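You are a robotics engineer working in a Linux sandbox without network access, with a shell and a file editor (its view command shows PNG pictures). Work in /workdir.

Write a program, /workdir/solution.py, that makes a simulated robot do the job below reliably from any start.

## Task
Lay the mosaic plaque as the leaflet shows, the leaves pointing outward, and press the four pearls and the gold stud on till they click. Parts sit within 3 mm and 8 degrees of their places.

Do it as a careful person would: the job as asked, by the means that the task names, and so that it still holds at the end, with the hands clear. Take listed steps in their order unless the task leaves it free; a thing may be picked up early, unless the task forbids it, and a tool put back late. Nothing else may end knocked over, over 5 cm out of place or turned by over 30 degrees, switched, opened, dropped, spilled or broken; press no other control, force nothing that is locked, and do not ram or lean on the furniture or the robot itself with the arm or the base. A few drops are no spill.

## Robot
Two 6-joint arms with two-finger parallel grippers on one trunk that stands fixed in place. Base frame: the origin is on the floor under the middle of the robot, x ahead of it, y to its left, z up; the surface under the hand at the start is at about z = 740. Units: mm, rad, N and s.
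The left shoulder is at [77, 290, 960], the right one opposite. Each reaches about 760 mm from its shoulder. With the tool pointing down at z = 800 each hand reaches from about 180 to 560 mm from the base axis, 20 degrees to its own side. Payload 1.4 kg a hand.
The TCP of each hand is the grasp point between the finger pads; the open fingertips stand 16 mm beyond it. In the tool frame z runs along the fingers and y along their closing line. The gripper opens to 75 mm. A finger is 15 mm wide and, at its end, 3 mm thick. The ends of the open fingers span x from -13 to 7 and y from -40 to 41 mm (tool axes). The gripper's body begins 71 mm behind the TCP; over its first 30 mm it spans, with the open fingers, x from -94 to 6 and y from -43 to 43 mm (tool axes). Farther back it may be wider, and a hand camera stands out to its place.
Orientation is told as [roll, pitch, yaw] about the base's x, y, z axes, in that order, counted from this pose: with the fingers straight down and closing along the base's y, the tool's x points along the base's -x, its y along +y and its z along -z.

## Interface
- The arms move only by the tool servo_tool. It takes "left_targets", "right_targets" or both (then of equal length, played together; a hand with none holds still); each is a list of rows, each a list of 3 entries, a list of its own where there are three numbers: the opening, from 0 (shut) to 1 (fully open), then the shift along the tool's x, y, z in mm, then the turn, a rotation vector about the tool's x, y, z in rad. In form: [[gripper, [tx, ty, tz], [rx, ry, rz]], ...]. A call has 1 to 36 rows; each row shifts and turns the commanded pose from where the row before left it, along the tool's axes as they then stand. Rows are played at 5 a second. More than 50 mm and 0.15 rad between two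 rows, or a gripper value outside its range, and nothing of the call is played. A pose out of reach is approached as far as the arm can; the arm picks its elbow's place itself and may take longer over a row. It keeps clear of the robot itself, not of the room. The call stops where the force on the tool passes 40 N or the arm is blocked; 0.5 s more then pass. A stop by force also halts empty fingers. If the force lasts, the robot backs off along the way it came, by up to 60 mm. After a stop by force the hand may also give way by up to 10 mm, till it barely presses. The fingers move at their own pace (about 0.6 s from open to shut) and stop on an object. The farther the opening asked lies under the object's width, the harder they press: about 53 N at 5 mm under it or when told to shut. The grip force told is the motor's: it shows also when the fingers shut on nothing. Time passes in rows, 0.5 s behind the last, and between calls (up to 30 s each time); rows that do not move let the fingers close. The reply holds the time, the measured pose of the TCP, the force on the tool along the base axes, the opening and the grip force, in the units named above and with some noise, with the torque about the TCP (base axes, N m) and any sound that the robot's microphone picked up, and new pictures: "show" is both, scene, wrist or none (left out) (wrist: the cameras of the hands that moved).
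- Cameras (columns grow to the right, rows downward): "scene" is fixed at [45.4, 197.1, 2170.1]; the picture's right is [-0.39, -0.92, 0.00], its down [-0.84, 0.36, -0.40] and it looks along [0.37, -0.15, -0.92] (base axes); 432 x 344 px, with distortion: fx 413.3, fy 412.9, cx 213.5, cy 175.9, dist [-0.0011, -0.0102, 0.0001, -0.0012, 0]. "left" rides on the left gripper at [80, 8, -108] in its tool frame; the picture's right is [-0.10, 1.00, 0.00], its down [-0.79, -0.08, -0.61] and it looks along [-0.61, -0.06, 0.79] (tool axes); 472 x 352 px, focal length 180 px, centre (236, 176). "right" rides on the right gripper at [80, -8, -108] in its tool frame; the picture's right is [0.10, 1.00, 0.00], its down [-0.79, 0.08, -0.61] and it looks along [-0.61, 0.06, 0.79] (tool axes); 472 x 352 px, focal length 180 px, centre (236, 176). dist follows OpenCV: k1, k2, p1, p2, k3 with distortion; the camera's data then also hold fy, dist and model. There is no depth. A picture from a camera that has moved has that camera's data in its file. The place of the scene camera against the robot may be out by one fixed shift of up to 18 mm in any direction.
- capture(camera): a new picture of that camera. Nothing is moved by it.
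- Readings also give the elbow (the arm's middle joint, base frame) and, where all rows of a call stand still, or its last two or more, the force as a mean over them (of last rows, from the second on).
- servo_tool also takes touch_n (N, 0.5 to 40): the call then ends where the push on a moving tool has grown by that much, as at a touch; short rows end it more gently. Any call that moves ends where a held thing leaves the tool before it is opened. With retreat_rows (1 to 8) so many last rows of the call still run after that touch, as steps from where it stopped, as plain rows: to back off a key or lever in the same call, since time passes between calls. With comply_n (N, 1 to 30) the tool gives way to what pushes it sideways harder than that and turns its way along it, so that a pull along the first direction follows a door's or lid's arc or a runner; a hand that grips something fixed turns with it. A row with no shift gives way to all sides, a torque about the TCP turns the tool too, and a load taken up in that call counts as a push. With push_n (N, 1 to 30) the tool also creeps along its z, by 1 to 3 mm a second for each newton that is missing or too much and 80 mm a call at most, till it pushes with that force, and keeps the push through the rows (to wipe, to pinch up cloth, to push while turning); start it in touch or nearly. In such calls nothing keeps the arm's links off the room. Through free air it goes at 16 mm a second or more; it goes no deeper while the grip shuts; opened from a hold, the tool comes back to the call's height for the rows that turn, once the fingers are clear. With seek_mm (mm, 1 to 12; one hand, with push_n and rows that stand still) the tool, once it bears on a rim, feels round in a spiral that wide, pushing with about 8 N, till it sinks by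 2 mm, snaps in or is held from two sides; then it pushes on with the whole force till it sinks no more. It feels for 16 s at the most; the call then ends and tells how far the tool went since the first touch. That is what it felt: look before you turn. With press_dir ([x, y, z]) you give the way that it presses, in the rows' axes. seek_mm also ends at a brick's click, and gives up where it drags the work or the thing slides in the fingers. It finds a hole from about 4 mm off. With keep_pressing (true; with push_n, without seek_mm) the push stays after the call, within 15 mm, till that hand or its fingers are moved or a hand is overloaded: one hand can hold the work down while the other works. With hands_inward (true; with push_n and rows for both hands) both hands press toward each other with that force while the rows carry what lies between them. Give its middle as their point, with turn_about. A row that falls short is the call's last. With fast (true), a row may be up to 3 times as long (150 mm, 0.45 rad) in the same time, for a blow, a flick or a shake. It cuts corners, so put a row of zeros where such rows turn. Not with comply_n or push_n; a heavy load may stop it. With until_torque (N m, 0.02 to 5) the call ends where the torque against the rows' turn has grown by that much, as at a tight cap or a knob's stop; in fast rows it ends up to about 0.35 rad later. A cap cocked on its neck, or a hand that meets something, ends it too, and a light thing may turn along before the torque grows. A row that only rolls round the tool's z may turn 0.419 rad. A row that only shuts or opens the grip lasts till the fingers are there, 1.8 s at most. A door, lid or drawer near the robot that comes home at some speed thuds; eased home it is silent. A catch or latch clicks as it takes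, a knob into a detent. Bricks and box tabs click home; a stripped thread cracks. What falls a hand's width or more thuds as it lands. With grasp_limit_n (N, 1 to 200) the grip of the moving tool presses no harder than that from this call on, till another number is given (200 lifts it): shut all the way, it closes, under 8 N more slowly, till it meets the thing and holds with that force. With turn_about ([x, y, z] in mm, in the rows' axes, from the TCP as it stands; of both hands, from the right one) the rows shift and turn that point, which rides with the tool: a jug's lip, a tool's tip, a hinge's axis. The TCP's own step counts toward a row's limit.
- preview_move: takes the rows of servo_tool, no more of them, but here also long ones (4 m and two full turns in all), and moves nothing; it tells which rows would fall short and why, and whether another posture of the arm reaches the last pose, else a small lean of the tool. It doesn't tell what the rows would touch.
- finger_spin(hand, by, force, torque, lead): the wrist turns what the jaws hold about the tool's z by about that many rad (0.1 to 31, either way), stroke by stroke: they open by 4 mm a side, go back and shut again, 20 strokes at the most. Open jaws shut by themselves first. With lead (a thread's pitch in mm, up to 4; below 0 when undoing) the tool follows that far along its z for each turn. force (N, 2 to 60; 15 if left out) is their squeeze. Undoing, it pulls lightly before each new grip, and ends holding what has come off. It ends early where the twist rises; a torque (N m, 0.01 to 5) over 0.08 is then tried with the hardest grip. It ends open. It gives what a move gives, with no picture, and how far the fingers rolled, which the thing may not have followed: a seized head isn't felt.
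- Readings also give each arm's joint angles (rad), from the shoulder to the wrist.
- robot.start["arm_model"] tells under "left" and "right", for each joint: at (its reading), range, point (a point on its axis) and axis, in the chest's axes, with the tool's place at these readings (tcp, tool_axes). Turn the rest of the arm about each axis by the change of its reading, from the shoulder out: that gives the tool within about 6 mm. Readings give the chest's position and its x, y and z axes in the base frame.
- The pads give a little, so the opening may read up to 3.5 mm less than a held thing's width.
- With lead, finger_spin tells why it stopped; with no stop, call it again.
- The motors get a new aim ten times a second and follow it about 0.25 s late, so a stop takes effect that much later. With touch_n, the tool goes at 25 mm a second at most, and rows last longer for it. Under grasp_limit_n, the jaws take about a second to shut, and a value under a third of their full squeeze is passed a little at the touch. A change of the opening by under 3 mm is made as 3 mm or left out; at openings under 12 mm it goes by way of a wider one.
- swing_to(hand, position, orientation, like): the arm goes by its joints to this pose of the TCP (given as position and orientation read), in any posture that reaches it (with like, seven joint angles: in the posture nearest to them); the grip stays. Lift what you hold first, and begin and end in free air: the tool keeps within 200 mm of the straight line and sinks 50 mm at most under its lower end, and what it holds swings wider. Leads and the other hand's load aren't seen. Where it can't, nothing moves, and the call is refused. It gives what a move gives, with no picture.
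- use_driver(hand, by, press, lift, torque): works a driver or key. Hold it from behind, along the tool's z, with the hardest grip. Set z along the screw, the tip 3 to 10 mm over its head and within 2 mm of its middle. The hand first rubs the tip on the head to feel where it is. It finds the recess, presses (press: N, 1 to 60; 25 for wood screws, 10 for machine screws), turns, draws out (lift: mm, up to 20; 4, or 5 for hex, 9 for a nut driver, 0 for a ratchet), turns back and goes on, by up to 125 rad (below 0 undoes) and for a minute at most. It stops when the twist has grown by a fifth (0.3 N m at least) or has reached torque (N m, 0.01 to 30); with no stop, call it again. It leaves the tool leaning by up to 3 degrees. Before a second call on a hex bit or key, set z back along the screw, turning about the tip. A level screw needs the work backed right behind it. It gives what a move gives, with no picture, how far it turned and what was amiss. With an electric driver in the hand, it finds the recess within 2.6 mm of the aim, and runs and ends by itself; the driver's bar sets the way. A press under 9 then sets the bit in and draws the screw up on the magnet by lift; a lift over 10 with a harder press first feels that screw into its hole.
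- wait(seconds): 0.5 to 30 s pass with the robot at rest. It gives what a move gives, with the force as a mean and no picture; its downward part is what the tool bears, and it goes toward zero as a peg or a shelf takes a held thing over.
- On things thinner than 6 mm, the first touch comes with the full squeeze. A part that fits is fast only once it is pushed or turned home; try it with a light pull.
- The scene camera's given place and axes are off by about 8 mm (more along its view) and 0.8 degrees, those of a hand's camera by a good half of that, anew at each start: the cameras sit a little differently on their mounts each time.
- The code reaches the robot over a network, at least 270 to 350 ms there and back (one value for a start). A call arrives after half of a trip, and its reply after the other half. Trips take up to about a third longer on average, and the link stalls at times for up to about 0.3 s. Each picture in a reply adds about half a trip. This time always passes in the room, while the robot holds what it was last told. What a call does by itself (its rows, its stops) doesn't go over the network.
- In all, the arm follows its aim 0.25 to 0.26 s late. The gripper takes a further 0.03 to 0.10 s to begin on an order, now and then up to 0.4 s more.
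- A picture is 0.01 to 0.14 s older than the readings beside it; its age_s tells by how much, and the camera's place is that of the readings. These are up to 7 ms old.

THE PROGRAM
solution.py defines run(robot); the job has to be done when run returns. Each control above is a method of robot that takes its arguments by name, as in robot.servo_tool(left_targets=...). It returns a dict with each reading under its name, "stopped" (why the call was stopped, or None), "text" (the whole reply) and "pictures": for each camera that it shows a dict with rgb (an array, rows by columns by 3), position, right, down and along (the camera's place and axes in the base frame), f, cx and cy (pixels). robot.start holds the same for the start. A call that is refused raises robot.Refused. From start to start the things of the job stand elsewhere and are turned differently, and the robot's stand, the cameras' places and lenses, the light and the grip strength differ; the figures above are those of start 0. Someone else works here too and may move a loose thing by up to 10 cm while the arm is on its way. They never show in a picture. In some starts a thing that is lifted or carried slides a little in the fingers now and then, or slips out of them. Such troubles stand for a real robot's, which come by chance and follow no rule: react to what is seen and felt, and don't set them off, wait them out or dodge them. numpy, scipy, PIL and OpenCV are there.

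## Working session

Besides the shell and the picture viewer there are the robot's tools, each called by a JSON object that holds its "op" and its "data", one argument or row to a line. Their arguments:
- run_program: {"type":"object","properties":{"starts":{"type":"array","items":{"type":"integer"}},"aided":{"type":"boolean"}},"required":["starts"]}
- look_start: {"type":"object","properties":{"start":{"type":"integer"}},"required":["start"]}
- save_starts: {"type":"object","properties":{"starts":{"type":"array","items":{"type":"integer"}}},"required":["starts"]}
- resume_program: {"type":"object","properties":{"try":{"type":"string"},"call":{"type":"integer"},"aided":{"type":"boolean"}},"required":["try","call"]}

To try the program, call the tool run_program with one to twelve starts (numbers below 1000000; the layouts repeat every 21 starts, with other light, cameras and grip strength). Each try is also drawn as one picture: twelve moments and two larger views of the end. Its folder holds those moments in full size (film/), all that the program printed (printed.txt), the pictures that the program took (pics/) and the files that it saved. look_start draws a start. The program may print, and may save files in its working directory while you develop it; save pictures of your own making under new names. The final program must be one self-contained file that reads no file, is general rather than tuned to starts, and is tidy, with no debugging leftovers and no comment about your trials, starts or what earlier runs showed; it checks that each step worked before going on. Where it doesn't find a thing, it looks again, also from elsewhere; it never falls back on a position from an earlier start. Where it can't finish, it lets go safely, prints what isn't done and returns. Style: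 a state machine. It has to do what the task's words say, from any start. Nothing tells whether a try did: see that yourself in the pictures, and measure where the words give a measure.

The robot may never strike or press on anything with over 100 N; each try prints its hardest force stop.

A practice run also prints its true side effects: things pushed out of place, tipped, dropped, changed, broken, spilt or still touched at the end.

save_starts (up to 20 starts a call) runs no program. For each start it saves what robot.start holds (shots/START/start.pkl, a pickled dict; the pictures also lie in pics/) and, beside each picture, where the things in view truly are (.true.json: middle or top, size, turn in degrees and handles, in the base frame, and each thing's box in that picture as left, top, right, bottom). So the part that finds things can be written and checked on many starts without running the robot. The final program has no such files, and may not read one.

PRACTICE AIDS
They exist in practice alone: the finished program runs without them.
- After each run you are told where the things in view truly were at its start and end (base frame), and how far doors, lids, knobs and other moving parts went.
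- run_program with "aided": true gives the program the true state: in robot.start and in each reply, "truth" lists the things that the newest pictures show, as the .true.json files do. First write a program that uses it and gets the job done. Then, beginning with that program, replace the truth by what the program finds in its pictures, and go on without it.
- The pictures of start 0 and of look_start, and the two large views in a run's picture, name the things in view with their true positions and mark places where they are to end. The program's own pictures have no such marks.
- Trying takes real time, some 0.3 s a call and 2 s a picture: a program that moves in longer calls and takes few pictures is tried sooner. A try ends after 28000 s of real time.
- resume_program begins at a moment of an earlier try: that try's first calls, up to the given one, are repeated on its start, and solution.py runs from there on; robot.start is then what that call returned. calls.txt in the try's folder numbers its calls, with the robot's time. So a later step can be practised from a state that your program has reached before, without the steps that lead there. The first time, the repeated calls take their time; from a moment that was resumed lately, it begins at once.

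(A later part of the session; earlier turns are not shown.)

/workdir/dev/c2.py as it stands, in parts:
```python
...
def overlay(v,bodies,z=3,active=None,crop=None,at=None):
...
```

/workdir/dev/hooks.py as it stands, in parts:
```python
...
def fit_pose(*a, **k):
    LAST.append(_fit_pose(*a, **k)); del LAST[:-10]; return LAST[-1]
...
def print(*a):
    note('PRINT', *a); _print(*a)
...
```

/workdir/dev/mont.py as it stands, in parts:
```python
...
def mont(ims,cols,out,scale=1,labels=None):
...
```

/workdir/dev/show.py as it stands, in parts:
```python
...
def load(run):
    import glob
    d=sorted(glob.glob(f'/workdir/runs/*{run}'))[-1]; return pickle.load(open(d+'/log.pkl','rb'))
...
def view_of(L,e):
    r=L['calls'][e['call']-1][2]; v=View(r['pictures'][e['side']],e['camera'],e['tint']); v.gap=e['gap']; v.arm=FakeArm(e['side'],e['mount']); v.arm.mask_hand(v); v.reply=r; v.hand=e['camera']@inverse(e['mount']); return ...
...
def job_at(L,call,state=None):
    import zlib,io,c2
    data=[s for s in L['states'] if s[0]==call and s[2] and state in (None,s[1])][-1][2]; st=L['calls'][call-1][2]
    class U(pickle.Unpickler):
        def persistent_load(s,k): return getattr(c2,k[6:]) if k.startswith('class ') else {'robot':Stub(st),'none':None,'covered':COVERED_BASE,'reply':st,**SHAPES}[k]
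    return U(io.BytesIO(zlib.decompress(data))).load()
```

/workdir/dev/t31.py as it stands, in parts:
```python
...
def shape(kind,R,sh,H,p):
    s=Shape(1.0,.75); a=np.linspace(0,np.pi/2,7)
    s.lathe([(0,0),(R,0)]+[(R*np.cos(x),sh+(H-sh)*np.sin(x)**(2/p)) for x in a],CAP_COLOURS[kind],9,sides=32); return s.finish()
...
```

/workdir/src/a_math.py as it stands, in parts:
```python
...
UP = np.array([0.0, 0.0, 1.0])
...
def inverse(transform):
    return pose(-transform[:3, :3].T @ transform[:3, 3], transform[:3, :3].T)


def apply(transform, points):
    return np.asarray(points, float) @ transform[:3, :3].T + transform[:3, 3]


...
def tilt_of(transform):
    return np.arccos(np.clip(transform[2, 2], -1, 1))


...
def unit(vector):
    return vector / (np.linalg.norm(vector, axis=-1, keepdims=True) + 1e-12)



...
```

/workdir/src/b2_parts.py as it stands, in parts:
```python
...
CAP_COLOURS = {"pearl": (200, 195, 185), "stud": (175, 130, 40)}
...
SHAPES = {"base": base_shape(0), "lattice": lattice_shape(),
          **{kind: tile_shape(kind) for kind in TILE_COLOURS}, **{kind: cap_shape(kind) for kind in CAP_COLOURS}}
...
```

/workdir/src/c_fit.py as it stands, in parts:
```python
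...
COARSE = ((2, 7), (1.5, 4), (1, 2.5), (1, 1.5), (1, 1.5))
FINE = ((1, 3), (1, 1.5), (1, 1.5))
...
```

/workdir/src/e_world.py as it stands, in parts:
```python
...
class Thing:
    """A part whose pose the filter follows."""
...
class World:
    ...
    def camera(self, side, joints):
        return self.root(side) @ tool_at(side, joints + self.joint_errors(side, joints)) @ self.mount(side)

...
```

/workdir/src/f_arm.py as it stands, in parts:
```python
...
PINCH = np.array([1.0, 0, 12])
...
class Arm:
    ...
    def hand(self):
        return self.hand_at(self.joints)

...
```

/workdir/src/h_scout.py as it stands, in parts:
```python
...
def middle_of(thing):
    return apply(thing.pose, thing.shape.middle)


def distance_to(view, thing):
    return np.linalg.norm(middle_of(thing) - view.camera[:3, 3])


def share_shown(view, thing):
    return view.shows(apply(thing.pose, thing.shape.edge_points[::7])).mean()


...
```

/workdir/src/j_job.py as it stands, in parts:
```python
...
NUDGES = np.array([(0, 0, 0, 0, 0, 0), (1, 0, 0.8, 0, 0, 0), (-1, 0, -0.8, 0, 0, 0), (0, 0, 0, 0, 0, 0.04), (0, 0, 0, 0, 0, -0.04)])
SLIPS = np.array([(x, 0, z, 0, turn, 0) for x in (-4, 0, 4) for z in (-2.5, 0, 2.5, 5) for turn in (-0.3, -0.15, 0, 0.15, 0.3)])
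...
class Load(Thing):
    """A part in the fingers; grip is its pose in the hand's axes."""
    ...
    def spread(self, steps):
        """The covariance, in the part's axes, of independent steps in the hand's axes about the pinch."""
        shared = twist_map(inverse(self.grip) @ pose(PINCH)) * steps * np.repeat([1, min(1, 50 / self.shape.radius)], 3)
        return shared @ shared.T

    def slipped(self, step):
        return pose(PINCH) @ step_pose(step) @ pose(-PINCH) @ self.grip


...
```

View /workdir/v/b.png

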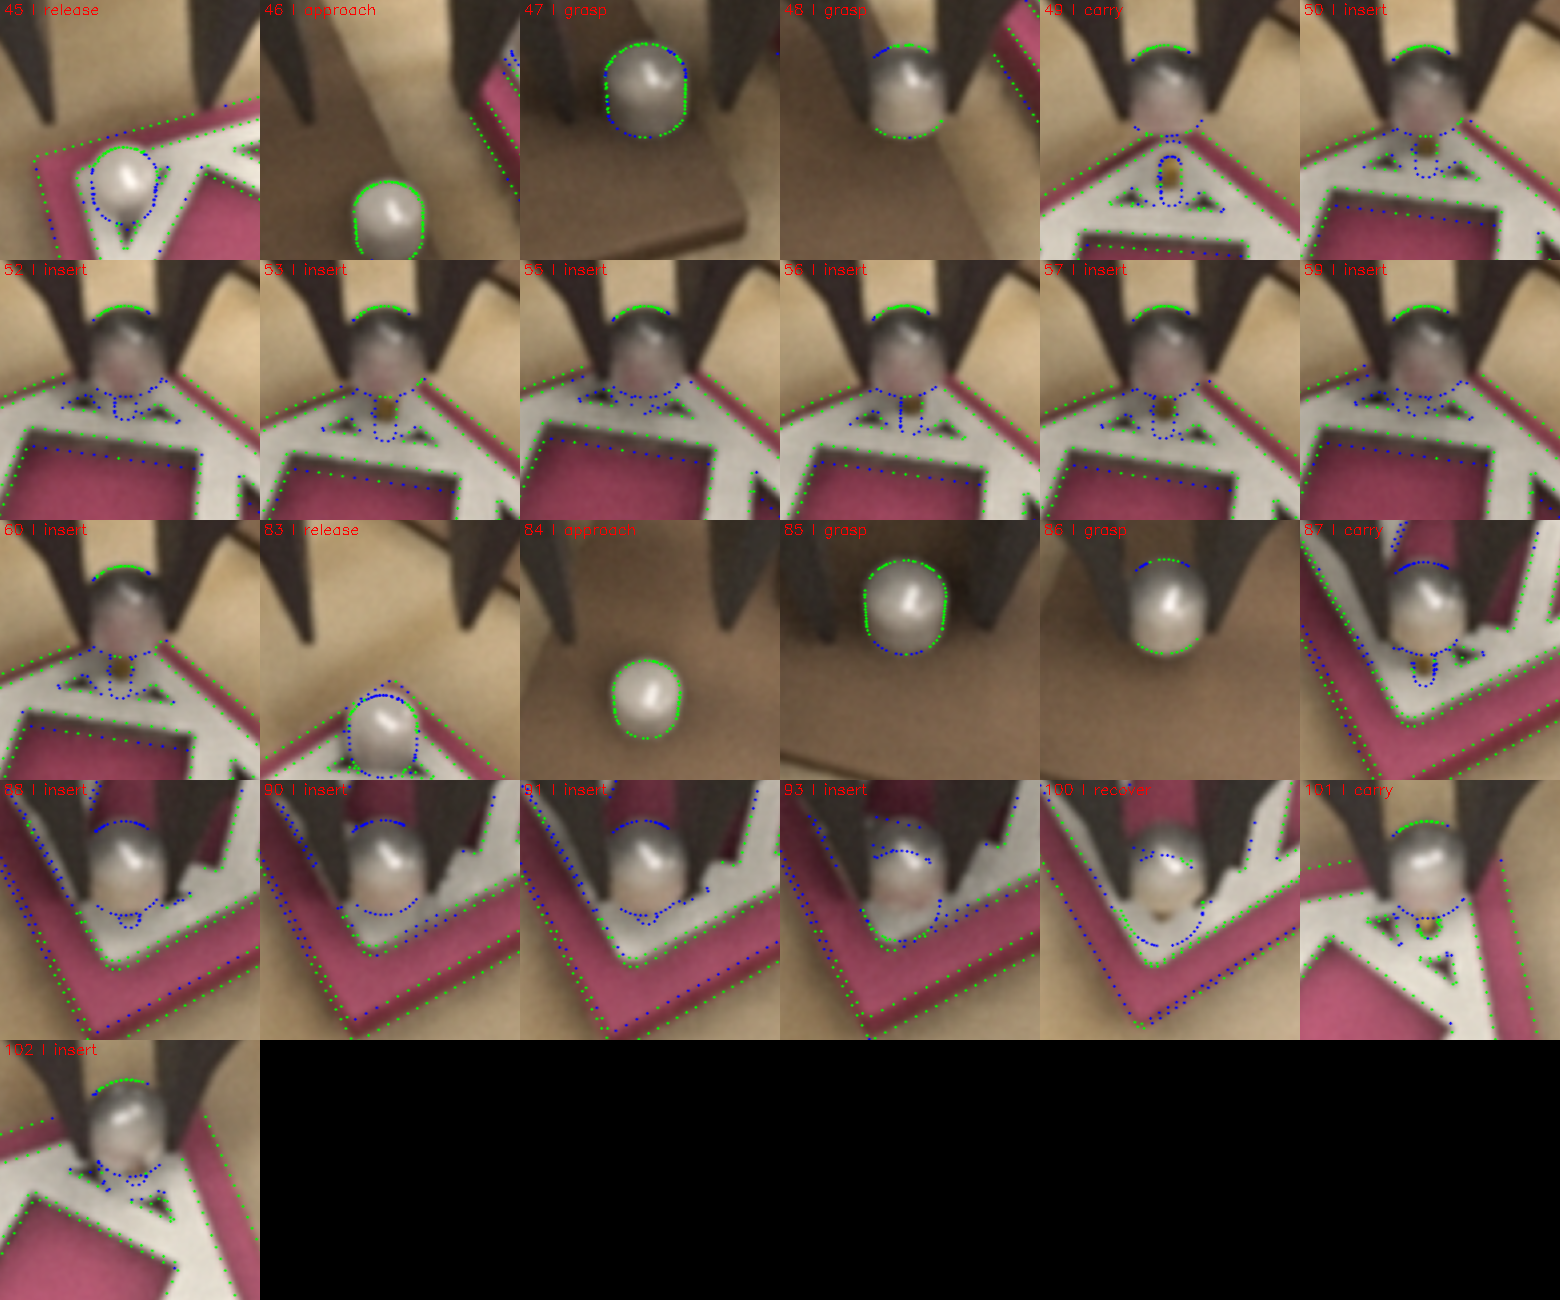

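View /workdir/v/a.png

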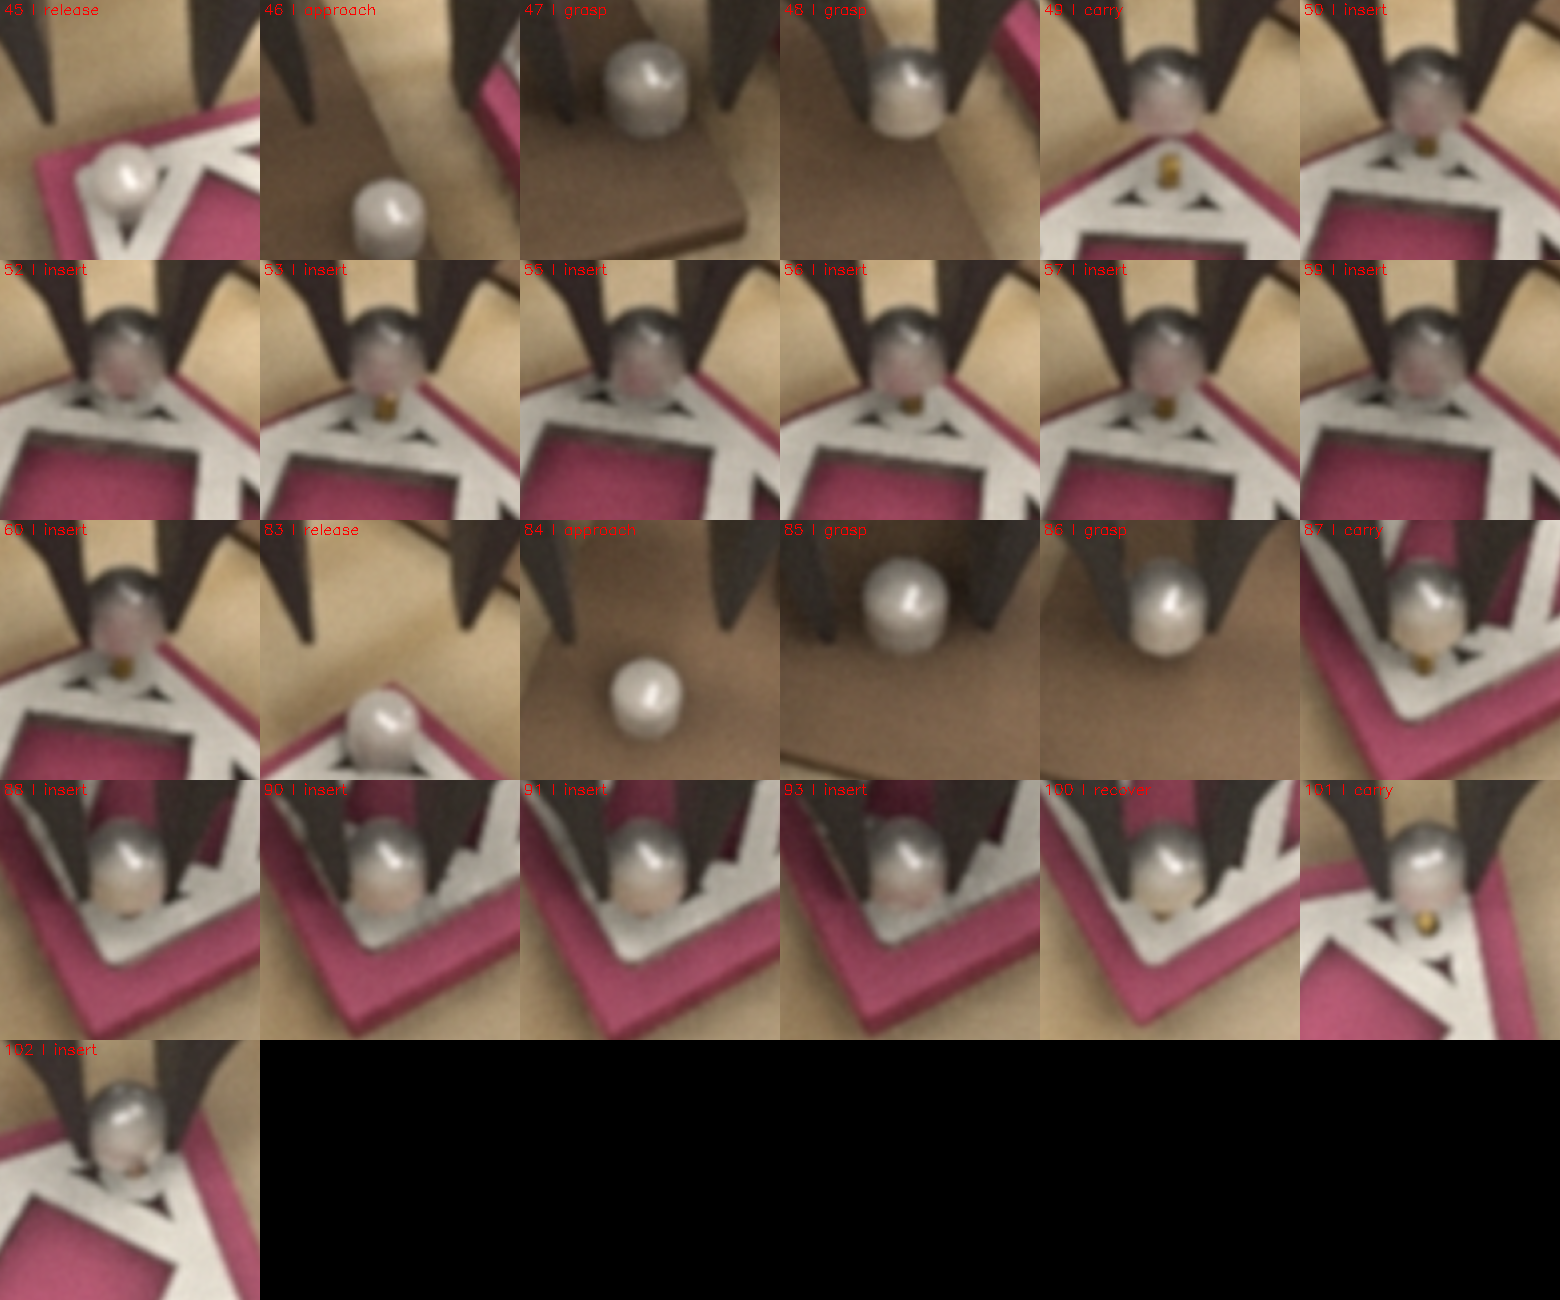

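```bash
cd /workdir; awk '($1+0>=47 && $1+0<=66) || ($1+0>=85 && $1+0<=104)' runs/023_start37/notes.txt | grep -v "stops so" | sed -E 's/ +/ /g' | cut -c1-90; for r in runs/023_* runs/021_*; do echo $r; grep -A1 -B0 "lower" $r/notes.txt | awk '/lower/{l=$0} /> press/{print l}' | sed -E 's/ +/ /g' | tr '\n' ';'; echo; done
```

```text
48 load 0.97/29 [ 0.04 -0.05 -0.34 0.19 0.91 -0.03]
48 > carry l pearl t=238
49 load 0.91/30 [ 0.88 -0.17 -1.64 3.29 6.93 -3.54]
49 > insert l pearl t=245
50 load 0.74/26 [ 1.35 -0.1 -2.04 4.3 5.82 -3.91]
51 lower 0 [-0.6 0.8 4.9 -0.1]
52 load 0.59/19 [ 1.4 -0.14 -2.1 3.98 5.55 -4.22]
53 load 0.66/23 [ 1.25 -0.07 -1.97 3.88 5.05 -4.47]
54 lower 1 [-2.2 0.3 5.2 0.7]
55 load 0.65/22 [ 1.13 -0.01 -1.86 3.83 4.88 -3.97]
56 load 0.76/29 [ 1.48 -0.09 -1.98 3.79 4.35 -4.59]
57 load 0.74/26 [ 1.36 -0.1 -1.95 3.57 4.25 -4.35]
58 lower 2 [-1.5 -0.5 5.6 -0.8]
59 load 0.64/23 [ 1.25 -0.11 -1.86 3.55 4.26 -4.34]
60 load 0.65/22 [ 1.27 -0.11 -1.87 3.44 4.16 -4.68]
61 lower 3 [-0.2 -0.6 5.3 -0. ]
62 load 0.63/22 [ 1.27 -0.14 -1.83 3.47 4.14 -4.57]
63 load 0.70/23 [ 1.5 -0.25 -2. 3.29 4.23 -4.25]
64 load 0.71/25 [ 1.55 -0.26 -2.05 3.19 4.1 -4.32]
65 lower 4 [-2.5 -0.6 5.3 -0.2]
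66 load 0.73/24 [ 1.11 -0.11 -1.8 3.11 3.99 -4.32]
66 PRINT insert: the pearl does not go in
66 > recover l pearl t=327
86 load 1.00/25 [ 0.16 -0.05 0.16 -0.03 0.01 0.04]
86 > carry l pearl t=423
87 load 0.85/29 [ 0.57 0.07 -0.76 0.09 -3.68 -0.23]
87 > insert l pearl t=429
88 load 0.94/29 [-0.17 -0. 0.41 -1.03 -3.36 0.23]
89 lower 0 [ 0.1 0. 7.6 -0. ]
90 load 1.00/21 [-0.67 -0.05 1.56 -0.8 -4.25 0.17]
91 load 0.79/23 [-0.92 -0.15 1.68 -0.95 -3.63 0.02]
92 lower 1 [-0.7 0. 3.7 0.8]
93 load 0.79/26 [ -3.56 -0.38 -3.02 2.29 -14.72 3.02]
93 > press l pearl t=458
98 PRINT press: the pearl did not click on
98 > recover l pearl t=473
100 load 0.67/28 [ -6.08 -1.56 0.27 0.98 -18.46 2.55]
100 > carry l pearl t=478
101 load 0.50/13 [-3.07 -1.64 5.69 -2.05 -8.92 11.2 ]
101 > insert l pearl t=485
102 load 0.77/20 [-2.69 -1.95 5.8 -4.29 -9.1 11.19]
103 lower 0 [ 0.1 0.4 12.8 -0.3]
104 load 0.86/31 [-3.51 -2.57 6.85 -7.68 -8.17 10.45]
runs/023_start21
41 lower 0 [0.8 0.5 1.6 0.1];51 lower 0 [1.2 0.5 1.5 0. ];60 lower 0 [ 0.7 0.7 1.3 -0. ];250 lower 3 [ 0.6 -0.8 0. -0.2];
runs/023_start22
41 lower 0 [0.7 0.8 1. 0. ];60 lower 3 [1.3 0.8 1.2 0. ];69 lower 0 [ 1.5 -0.1 1.1 -0.2];78 lower 0 [ 1.7 -0.5 1.2 -0.1];
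runs/023_start28
42 lower 0 [-0.1 -0.8 1.7 -0.1];53 lower 0 [0.7 0. 1.4 0.1];62 lower 0 [ 0.5 -0.4 1.2 0. ];72 lower 0 [-0.3 -0.2 1.9 0.1];
runs/023_start30
41 lower 0 [-0.4 0.4 1.4 -0. ];61 lower 0 [ 0.5 0.2 1.9 -0.1];91 lower 0 [-0.4 0.1 1.3 0.1];195 lower 0 [ 1.1 0.7 0.2 -0.1];
runs/023_start33
40 lower 0 [ 0.6 -0.9 0.9 -0. ];49 lower 0 [ 0.6 -0.2 1. -0.1];58 lower 0 [ 0.5 -0. 1.1 0.1];71 lower 0 [0.2 1.8 0.7 0.1];
runs/023_start37
41 lower 0 [ 0.7 0.1 1.5 -0.1];80 lower 0 [ 0.6 -0.2 1.3 -0.1];133 lower 0 [ 1. -0.3 1.9 0. ];418 lower 0 [0.2 0.4 0.8 0.2];
runs/021_start2
41 lower 0 [ 0.2 0.9 1.5 -0. ];57 lower 2 [-0.1 -0.1 1.4 -0.9];66 lower 0 [0.7 0.1 1.2 0.1];
runs/021_start5
40 lower 0 [ 0.3 -0.1 0.8 -0.2];49 lower 0 [ 0.1 -0.6 0.9 -0.2];61 lower 0 [ 0. -0.1 1.6 -0.1];72 lower 0 [ 0.7 -0.4 1.5 0. ];235 lower 0 [-0.2 0. 1.2 -0.1];
```

```bash
cd /workdir/dev; cat > t60.py <<'E'
from show import *
import glob
A=[];B=[]
for d in sorted(glob.glob('/workdir/runs/02[13]_*')):
    L=load(d.split('/')[-1])
    for c,n,data in L['states']:
        if n!='press': continue
        J=job_at(L,c,'press'); ld=J.arm.load
        nxt=[s for s in L['states'] if s[0]>=c][1][1]
        H=J.arm.hand; S=J.seat.pose
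        def off(g):
            P=H@g; e=P[:3,3]-S[:3,3]; x=unit(H[:3,0]*[1,1,0]); y=np.cross(UP,x); ax=P[:3,2]
            return np.array([e@x,e@y,e[2],57*(ax@x),57*(ax@y)])
        a,b=off(ld.taken),off(ld.grip)
        print(d[-11:],c,J.kind,nxt[:3],'lean %.0f'%(57*np.arccos(-H[2,2])),a.round(1),b.round(1))
        if nxt=='release': A.append(a);B.append(b)
print(np.mean(A,0),np.std(A,0));print(np.mean(B,0),np.std(B,0))
E
python3 t60.py | sed -E 's/ +/ /g'
```

```text
/021_start2 41 pearl rel lean 7 [ 0.1 -0.7 1.7 -0.6 0.1] [-0.5 -0.7 1.5 -0.1 0.1]
/021_start2 57 pearl rel lean 5 [ 0.5 0.2 1.4 -4.7 0.3] [ 0.1 0.1 1.4 0. -0.1]
/021_start2 66 pearl rel lean 0 [ 0.5 -0.1 0.8 -0.1 -0.1] [-0.7 0. 1.2 0. -0.1]
/021_start5 40 pearl rel lean 8 [-0.2 -0. 0.9 -0.1 0.3] [-0.3 0.1 0.8 0.1 -0.1]
/021_start5 49 pearl rel lean 8 [ 0.2 0.4 0.7 -0.3 -0.3] [-0.2 0.6 0.9 0.1 -0.3]
/021_start5 61 pearl rel lean 15 [-0.1 0.2 2.4 -0.9 0.6] [ 0. 0.1 1.6 -0.1 0.2]
/021_start5 72 pearl rel lean 1 [-0.8 0. 1.9 -0.3 -0.3] [-0.7 0.3 1.5 0.2 -0.2]
/021_start5 235 stud rel lean 28 [-1.9 -0.7 2. 4.5 2.5] [ 0.2 -0.1 1.2 -0. 0.1]
023_start21 41 pearl rel lean 5 [-0.4 -0.4 1. 5.4 -0. ] [-0.8 -0.6 1.6 0.3 0.1]
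023_start21 51 pearl rel lean 22 [-1.4 -0.5 2. -1.1 0.1] [-1.3 -0.3 1.5 0.3 -0.1]
023_start21 60 pearl rel lean 17 [-1.3 -0.8 1.8 0.7 -0.1] [-0.8 -0.5 1.3 0.1 0.1]
023_start21 91 pearl rel lean 33 [-0.2 0.2 2.2 3.3 -3.9] [-0.6 -0.4 2.6 -1.5 1.6]
023_start21 250 stud rel lean 24 [ 0.7 0.9 -0.2 1.3 -0.3] [-0.5 0.9 0. 0.1 -0.1]
023_start22 41 pearl rel lean 7 [-0.7 -0.6 1.3 6.6 -0.3] [-0.8 -0.7 1. -0.2 0. ]
023_start22 60 pearl rel lean 20 [-0.5 -0.7 2.1 4.2 0.8] [-1.4 -0.5 1.2 0.2 0.1]
023_start22 69 pearl rel lean 28 [-0.5 -0.4 1.9 -1.4 0.1] [-1.5 -0.2 1.1 0.4 0.1]
023_start22 78 pearl rel lean 40 [-1.2 0.8 0. -0.4 -0.6] [-1.6 0.8 1.2 0.5 -0.1]
023_start28 42 pearl rel lean 1 [-0.7 0.7 2.1 -0. -0.5] [-0.1 0.8 1.7 -0.1 -0.1]
023_start28 53 pearl rel lean 17 [-0.4 0. 1.5 0.7 -0.1] [-0.7 0.1 1.4 0.1 -0.1]
023_start28 62 pearl rel lean 1 [-0.6 -0.2 0.8 0.6 -0.2] [-0.5 0.4 1.2 0.3 -0.2]
023_start28 72 pearl rel lean 0 [-0.1 0. 2.1 0.1 0. ] [ 0.2 0.2 1.9 -0.3 -0.1]
023_start30 41 pearl rel lean 8 [-0.6 -0.3 2.3 0. 0.4] [ 0.5 -0.3 1.4 0.1 -0. ]
023_start30 51 pearl rel lean 5 [-1. -0. 2.7 4.7 -0.6] [-0.7 0.4 2.3 0. -0. ]
023_start30 61 pearl rel lean 6 [-0.5 -0.5 0.8 -6.4 -0.1] [-0.5 -0. 1.9 -0. -0.1]
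023_start30 91 pearl rel lean 16 [ 0.2 -0.2 1.1 -0.2 -0.2] [-0.1 -0.4 1.3 0.1 0.1]
023_start30 195 stud rel lean 39 [-0.7 -0.5 1.9 1. -0.1] [-1.2 -0.4 0.2 0.2 0.1]
023_start33 40 pearl rel lean 16 [-0.3 0.9 0.7 -0.5 -0.6] [-0.6 0.9 0.9 -0.1 -0. ]
023_start33 49 pearl rel lean 9 [-0.9 0.2 0.5 1.1 0.1] [-0.6 0.3 1. 0.2 -0. ]
023_start33 58 pearl rel lean 0 [-0.2 0.1 0.8 0.2 0. ] [-0.5 0.1 1.1 0.1 0.1]
023_start33 71 pearl rel lean 27 [-0.9 0. 1.1 -2.1 0.7] [-1.8 0.1 0.7 0.4 -0.1]
023_start37 41 pearl rel lean 1 [-0.4 -0.1 1.2 0.7 -0.1] [-0.7 -0.1 1.5 0.1 -0.2]
023_start37 80 pearl rel lean 16 [-0.5 0.2 1.4 0. -0.2] [-0.6 0.3 1.3 -0.1 -0.2]
023_start37 93 pearl rec lean 4 [-0.3 -0.3 2.1 -3. 2.3] [ 3.3 -1.4 -0.7 11.5 -0.8]
023_start37 133 pearl rel lean 1 [-0.3 1. 2. -0.6 0.2] [-0.6 0.8 1.9 0. -0. ]
023_start37 263 pearl rel lean 18 [-0. -0. 3.9 1.5 0.6] [ 0.5 0. 2.6 -0.4 -0. ]
023_start37 418 stud rel lean 37 [-0.2 -0.3 1.3 2.9 -2.2] [-0.4 -0.3 0.8 0.3 0.1]
[-0.44 -0.03 1.49 0.57 -0.11] [0.54 0.48 0.8 2.51 0.93]
[-0.57 0.06 1.33 0.04 0.02] [0.54 0.45 0.54 0.32 0.3 ]
```

```bash
cd /workdir/dev; cat > t61.py <<'E'
from show import *
import glob
R=[]
rng=np.random.default_rng(0)
for d in sorted(glob.glob('/workdir/runs/02[13]_*')):
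    L=load(d.split('/')[-1])
    for e in L['views']:
        if not e['load'] or e['load'][0] not in CAP_COLOURS or e['state'] not in('grasp','carry','insert'): continue
        k,g,g0=e['load']; v=view_of(L,e)
        others=[(SHAPES[kk],P,1) for kk,P,_ in e['parts'] if np.linalg.norm(P[:3,3]-v.hand[:3,3])<200]
        row=[d[-11:],e['call'],e['state'],k]
        for slip in (np.zeros(6),np.array([rng.uniform(-1,1),0,-rng.uniform(2.5,4.5),0,rng.uniform(-.1,.1),0])):
            ld=Load(k,g0,16); ld.grip=ld.slipped(slip); ld.pose=v.hand@ld.grip
            def best(steps,slack): return min([fit_pose([(v,ld.shape)],v.hand@ld.slipped(s),slack,FINE,others,2,ld.pose) for s in steps],key=lambda f:f.misfit)
            f0=best(NUDGES[:1],ld.spread(np.array([.3,.3,.3,.01,.01,.01])))
            f2=best(SLIPS[2::5],ld.spread(np.array([2,.5,3,.02,.08,.02])))
            mid=lambda P: apply(inverse(v.hand)@P,ld.shape.middle)
            row+= [f0.score,f0.misfit,f2.score,f2.misfit,f2.count,mid(f2.pose)-mid(v.hand@g0),mid(ld.pose)-mid(v.hand@g0)]
        R.append(row)
pickle.dump(R,open('/tmp/t61.pkl','wb')); print(len(R))
E
time python3 t61.py; cat > t62.py <<'E'
import pickle,numpy as np
np.set_printoptions(precision=1,suppress=True)
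R=pickle.load(open('/tmp/t61.pkl','rb'))
g=np.array([r[5]-r[7] for r in R]); s=np.array([r[12]-r[14] for r in R])
print('gain no slip',np.percentile(g,[50,80,90,95,99,100])*100,'slip',np.percentile(s,[1,5,10,25,50])*100)
print('fixed score no slip',np.percentile([r[4] for r in R],[0,2,5,10,25,50])*100,'slip',np.percentile([r[11] for r in R],[50,75,90,95,99])*100)
for r in sorted(R,key=lambda r:r[7]-r[5])[:16]: print(*r[:4],'%.2f %.2f -> %.2f %.2f %d'%tuple(r[4:9]),r[9])
err=np.array([r[16] for r in R]); ok=s>0.15; print('slip err',np.percentile(np.abs(err[ok]),[50,80,95],axis=0),ok.mean())
E
python3 t62.py
```

```text
191
gain no slip [ 2.4  6.5 10.5 14.8 25.1 40.8] slip [-0.   1.2  2.6  5.4 19.2]
fixed score no slip [ 0.   0.   2.3 41.4 59.1 72. ] slip [22.  70.6 86.2 93.8 96.7]
023_start22 75 grasp pearl 0.09 0.65 -> 0.88 0.24 36 [-0.1 -0.  -2.9]
023_start37 249 grasp pearl 0.16 0.62 -> 0.80 0.28 49 [-3.2 -0.4 -5.8]
/021_start2 76 carry pearl 0.00 0.70 -> 0.57 0.46 20 [ 4.3 -0.3  4.6]
/021_start5 232 carry stud 0.29 0.52 -> 0.80 0.30 35 [ 2.3 -0.5  0.2]
/021_start2 95 carry pearl 0.00 0.70 -> 0.38 0.50 14 [ 4.  -0.3  6.3]
/021_start2 75 grasp pearl 0.18 0.61 -> 0.48 0.41 13 [ 2.  -1.4  1. ]
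/021_start2 78 insert pearl 0.00 0.70 -> 0.44 0.51 17 [4.4 0.  6.7]
/021_start5 234 insert stud 0.49 0.43 -> 0.73 0.27 38 [ 0.3 -0.3  1.7]
/021_start2 77 insert pearl 0.05 0.69 -> 0.35 0.54 14 [ 4.2 -0.3  5.5]
023_start30 193 carry stud 0.53 0.35 -> 0.81 0.20 42 [-1.3  0.3  4.6]
/021_start2 81 insert pearl 0.00 0.70 -> 0.28 0.55 10 [ 4.  -0.2  5.6]
023_start33 47 carry pearl 0.57 0.47 -> 0.94 0.33 32 [ 0.9  0.1 -2.5]
/021_start2 83 insert pearl 0.00 0.70 -> 0.28 0.56 11 [ 4.7 -0.4  5.4]
/021_start2 92 insert pearl 0.00 0.70 -> 0.26 0.56 10 [ 4.3 -0.3  5.3]
023_start37 40 insert pearl 0.56 0.40 -> 0.77 0.27 24 [-1.6 -0.2  1.1]
/021_start2 84 insert pearl 0.05 0.69 -> 0.31 0.57 12 [ 4.4 -0.4  5.5]
slip err [[0.9 0.1 1.2]
 [1.5 0.2 2.1]
 [3.7 0.4 3.5]] 0.5445026178010471
real	2m2.020s
user	2m1.328s
sys	0m0.318s
```

```bash
cd /workdir/dev; cat > t63.py <<'E'
from show import *
L=load('023_start37')
ims=[];lab=[]
seen=[]
for c,n,data in L['states']:
    if n=='choose' and 136<c<246:
        J=job_at(L,c,'choose'); 
        for t in J.world.things:
            if t.kind=='pearl' and not any(np.linalg.norm(middle_of(t)-p)<10 for p in seen):
                seen.append(middle_of(t)); print(c,middle_of(t).round(),round(57*tilt_of(t.pose)),t.trust)
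                # first view in which it was followed
                for e in L['views']:
                    hit=[P for k,P,now in e['parts'] if k=='pearl' and now and np.linalg.norm(apply(P,t.shape.middle)-middle_of(t))<12]
                    if hit:
                        v=view_of(L,e); m=apply(hit[0],t.shape.middle)
                        ims.append(overlay(v,[],5,crop=190,at=m)); lab.append('%d d%d'%(e['call'],np.linalg.norm(m-v.camera[:3,3]))); break
mont(ims,8,'v/a.png',1,lab)
E
python3 t63.py
```

```text
137 [ 298. -140.  733.] 28 1
142 [ 297. -147.  743.] 63 1
149 [ 295. -153.  728.] 38 1
162 [ 294. -133.  712.] 29 1
189 [ 299. -139.  721.] 28 1
206 [ 265. -136.  699.] 53 1
211 [ 311. -150.  732.] 18 1
221 [ 303. -148.  724.] 20 1
```

View /workdir/v/a.png

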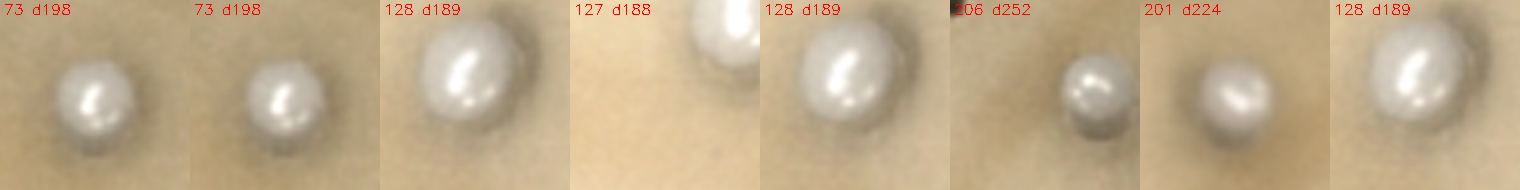

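```bash
cd /workdir/dev; cat > t64.py <<'E'
from show import *
import glob
R=[]
for d in sorted(glob.glob('/workdir/runs/02[13]_*')):
    L=load(d.split('/')[-1]); V=L['views']
    for i,e in enumerate(V):
        if e['state']=='grasp' and e['load'] and e['load'][0] in CAP_COLOURS:
            k=e['load'][0]; p=V[i-1]; hp=apply(p['camera']@inverse(p['mount']),PINCH)
            P=min([P for kk,P,_ in p['parts'] if kk==k],key=lambda P:np.linalg.norm(P[:3,3]-hp))
            if tilt_of(P)>0.05: continue
            for q in V[max(i-14,0):i]:
                Q=[Q for kk,Q,_ in q['parts'] if kk==k and np.linalg.norm(Q[:3,3]-P[:3,3])<6 and tilt_of(Q)<.05]
                if not Q or q['load']: continue
                v=view_of(L,q); t=Thing(k,Q[0])
                if share_shown(v,t)<.9 or distance_to(v,t)>300: continue
                f=fit_pose([(v,t.shape)],Q[0],(8,8,8,.4,.4,.01),COARSE[1:])
                ft=fit_pose([(v,t.shape)],Q[0],(1,1,1,.03,.03,.01),COARSE[1:])
                dd=distance_to(v,t); R.append((k=='stud',P[2,3]<744,dd,f.score,f.misfit,distance_to(v,Thing(k,f.pose))/dd-1,tilt_of(f.pose),ft.score,ft.misfit))
R=np.array(R); np.save('/tmp/t64.npy',R)
for name,m in (('pearl board',(R[:,0]==0)&(R[:,1]==0)),('pearl wood',(R[:,0]==0)&(R[:,1]==1)),('stud',R[:,0]==1)):
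    for lo,hi in ((0,.1),(.1,.15),(.15,.22),(.22,.3),(.3,1)):
        r=R[m&(R[:,4]>=lo)&(R[:,4]<hi)]
        if len(r): print(name,lo,len(r),'d %.0f depth%% mean %.1f rms %.1f tilt rms %.2f  tight score %.2f misfit %.2f'%(r[:,2].mean(),100*r[:,5].mean(),100*np.sqrt((r[:,5]**2).mean()),np.sqrt((r[:,6]**2).mean()),r[:,7].mean(),r[:,8].mean()))
E
python3 t64.py; cat t53.py
```

```text
pearl board 0 27 d 170 depth% mean 0.2 rms 1.2 tilt rms 0.11  tight score 0.98 misfit 0.08
pearl board 0.1 35 d 164 depth% mean 0.6 rms 1.5 tilt rms 0.10  tight score 0.95 misfit 0.13
pearl board 0.15 26 d 165 depth% mean 0.5 rms 1.3 tilt rms 0.08  tight score 0.90 misfit 0.18
pearl board 0.22 13 d 172 depth% mean 0.8 rms 1.4 tilt rms 0.07  tight score 0.76 misfit 0.26
pearl board 0.3 4 d 172 depth% mean 0.1 rms 1.0 tilt rms 0.23  tight score 0.69 misfit 0.33
pearl wood 0.15 6 d 187 depth% mean 0.5 rms 1.7 tilt rms 0.09  tight score 0.90 misfit 0.20
pearl wood 0.22 13 d 168 depth% mean 0.7 rms 2.1 tilt rms 0.16  tight score 0.81 misfit 0.27
pearl wood 0.3 11 d 155 depth% mean 0.0 rms 1.1 tilt rms 0.09  tight score 0.70 misfit 0.36
stud 0.15 5 d 160 depth% mean 1.7 rms 1.8 tilt rms 0.06  tight score 0.98 misfit 0.18
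stud 0.22 1 d 147 depth% mean 1.6 rms 1.6 tilt rms 0.04  tight score 0.89 misfit 0.28
stud 0.3 2 d 138 depth% mean 1.4 rms 2.9 tilt rms 0.07  tight score 0.77 misfit 0.37
from show import *
ims=[];lab=[]
for run in ('023_start22','023_start28','023_start33','023_start21','023_start30','023_start37'):
    L=load(run); n=0
    V=[e for e in L['views'] if any(k=='stud' and f for k,P,f in e['parts'])]
    V.sort(key=lambda e:np.linalg.norm([P for k,P,f in e['parts'] if k=='stud'][0][:3,3]-e['camera'][:3,3]))
    for e in V[:4]:
        v=view_of(L,e); P=[P for k,P,f in e['parts'] if k=='stud'][0]; d=np.linalg.norm(P[:3,3]-v.camera[:3,3])
        ims.append(overlay(v,[(SHAPES['stud'],P,1)],d/36,crop=250,at=apply(P,[0,0,7]))); lab.append('%s %d'%(run[-2:],e['call']))
        print(run[-2:],e['call'],apply(P,[0,0,7.6]).round(),P[:3,2].round(2),end=' | ')
    print()
mont(ims,8,'v/a.png',.75,lab)
```

```bash
cd /workdir/dev; sed -i 's/overlay(v,\[(SHAPES\[.stud.\],P,1)\]/overlay(v,[]/; s/,.75,lab/,.65,lab/' t53.py; python3 t53.py | cut -c1-120
```

```text
22 233 [669. -30. 746.] [ 0.08 -0.86 -0.51] | 22 232 [669. -30. 746.] [ 0.07 -0.86 -0.51] | 22 231 [668. -31. 746.] [ 0.
28 232 [ 689. -116.  755.] [-0. -0.  1.] | 28 238 [ 689. -117.  755.] [-0. -0.  1.] | 28 234 [ 689. -116.  755.] [-0. -0
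33 196 [660. -41. 748.] [-0. -0.  1.] | 33 205 [666. -37. 748.] [-0.01 -0.04  1.  ] | 33 198 [666. -41. 747.] [-0.03  0.
21 162 [ 507. -227.  756.] [-0.  0.  1.] | 21 161 [ 507. -227.  756.] [0. 0. 1.] | 21 163 [ 507. -227.  756.] [-0.  0.  
30 191 [ 689. -153.  756.] [ 0. -0.  1.] | 30 190 [ 689. -153.  756.] [ 0. -0.  1.] | 30 128 [ 688. -153.  756.] [ 0. -0
37 413 [626. -77. 755.] [ 0. -0.  1.] | 37 331 [626. -77. 755.] [ 0. -0.  1.] | 37 332 [626. -77. 755.] [ 0. -0.  1.] | 
```

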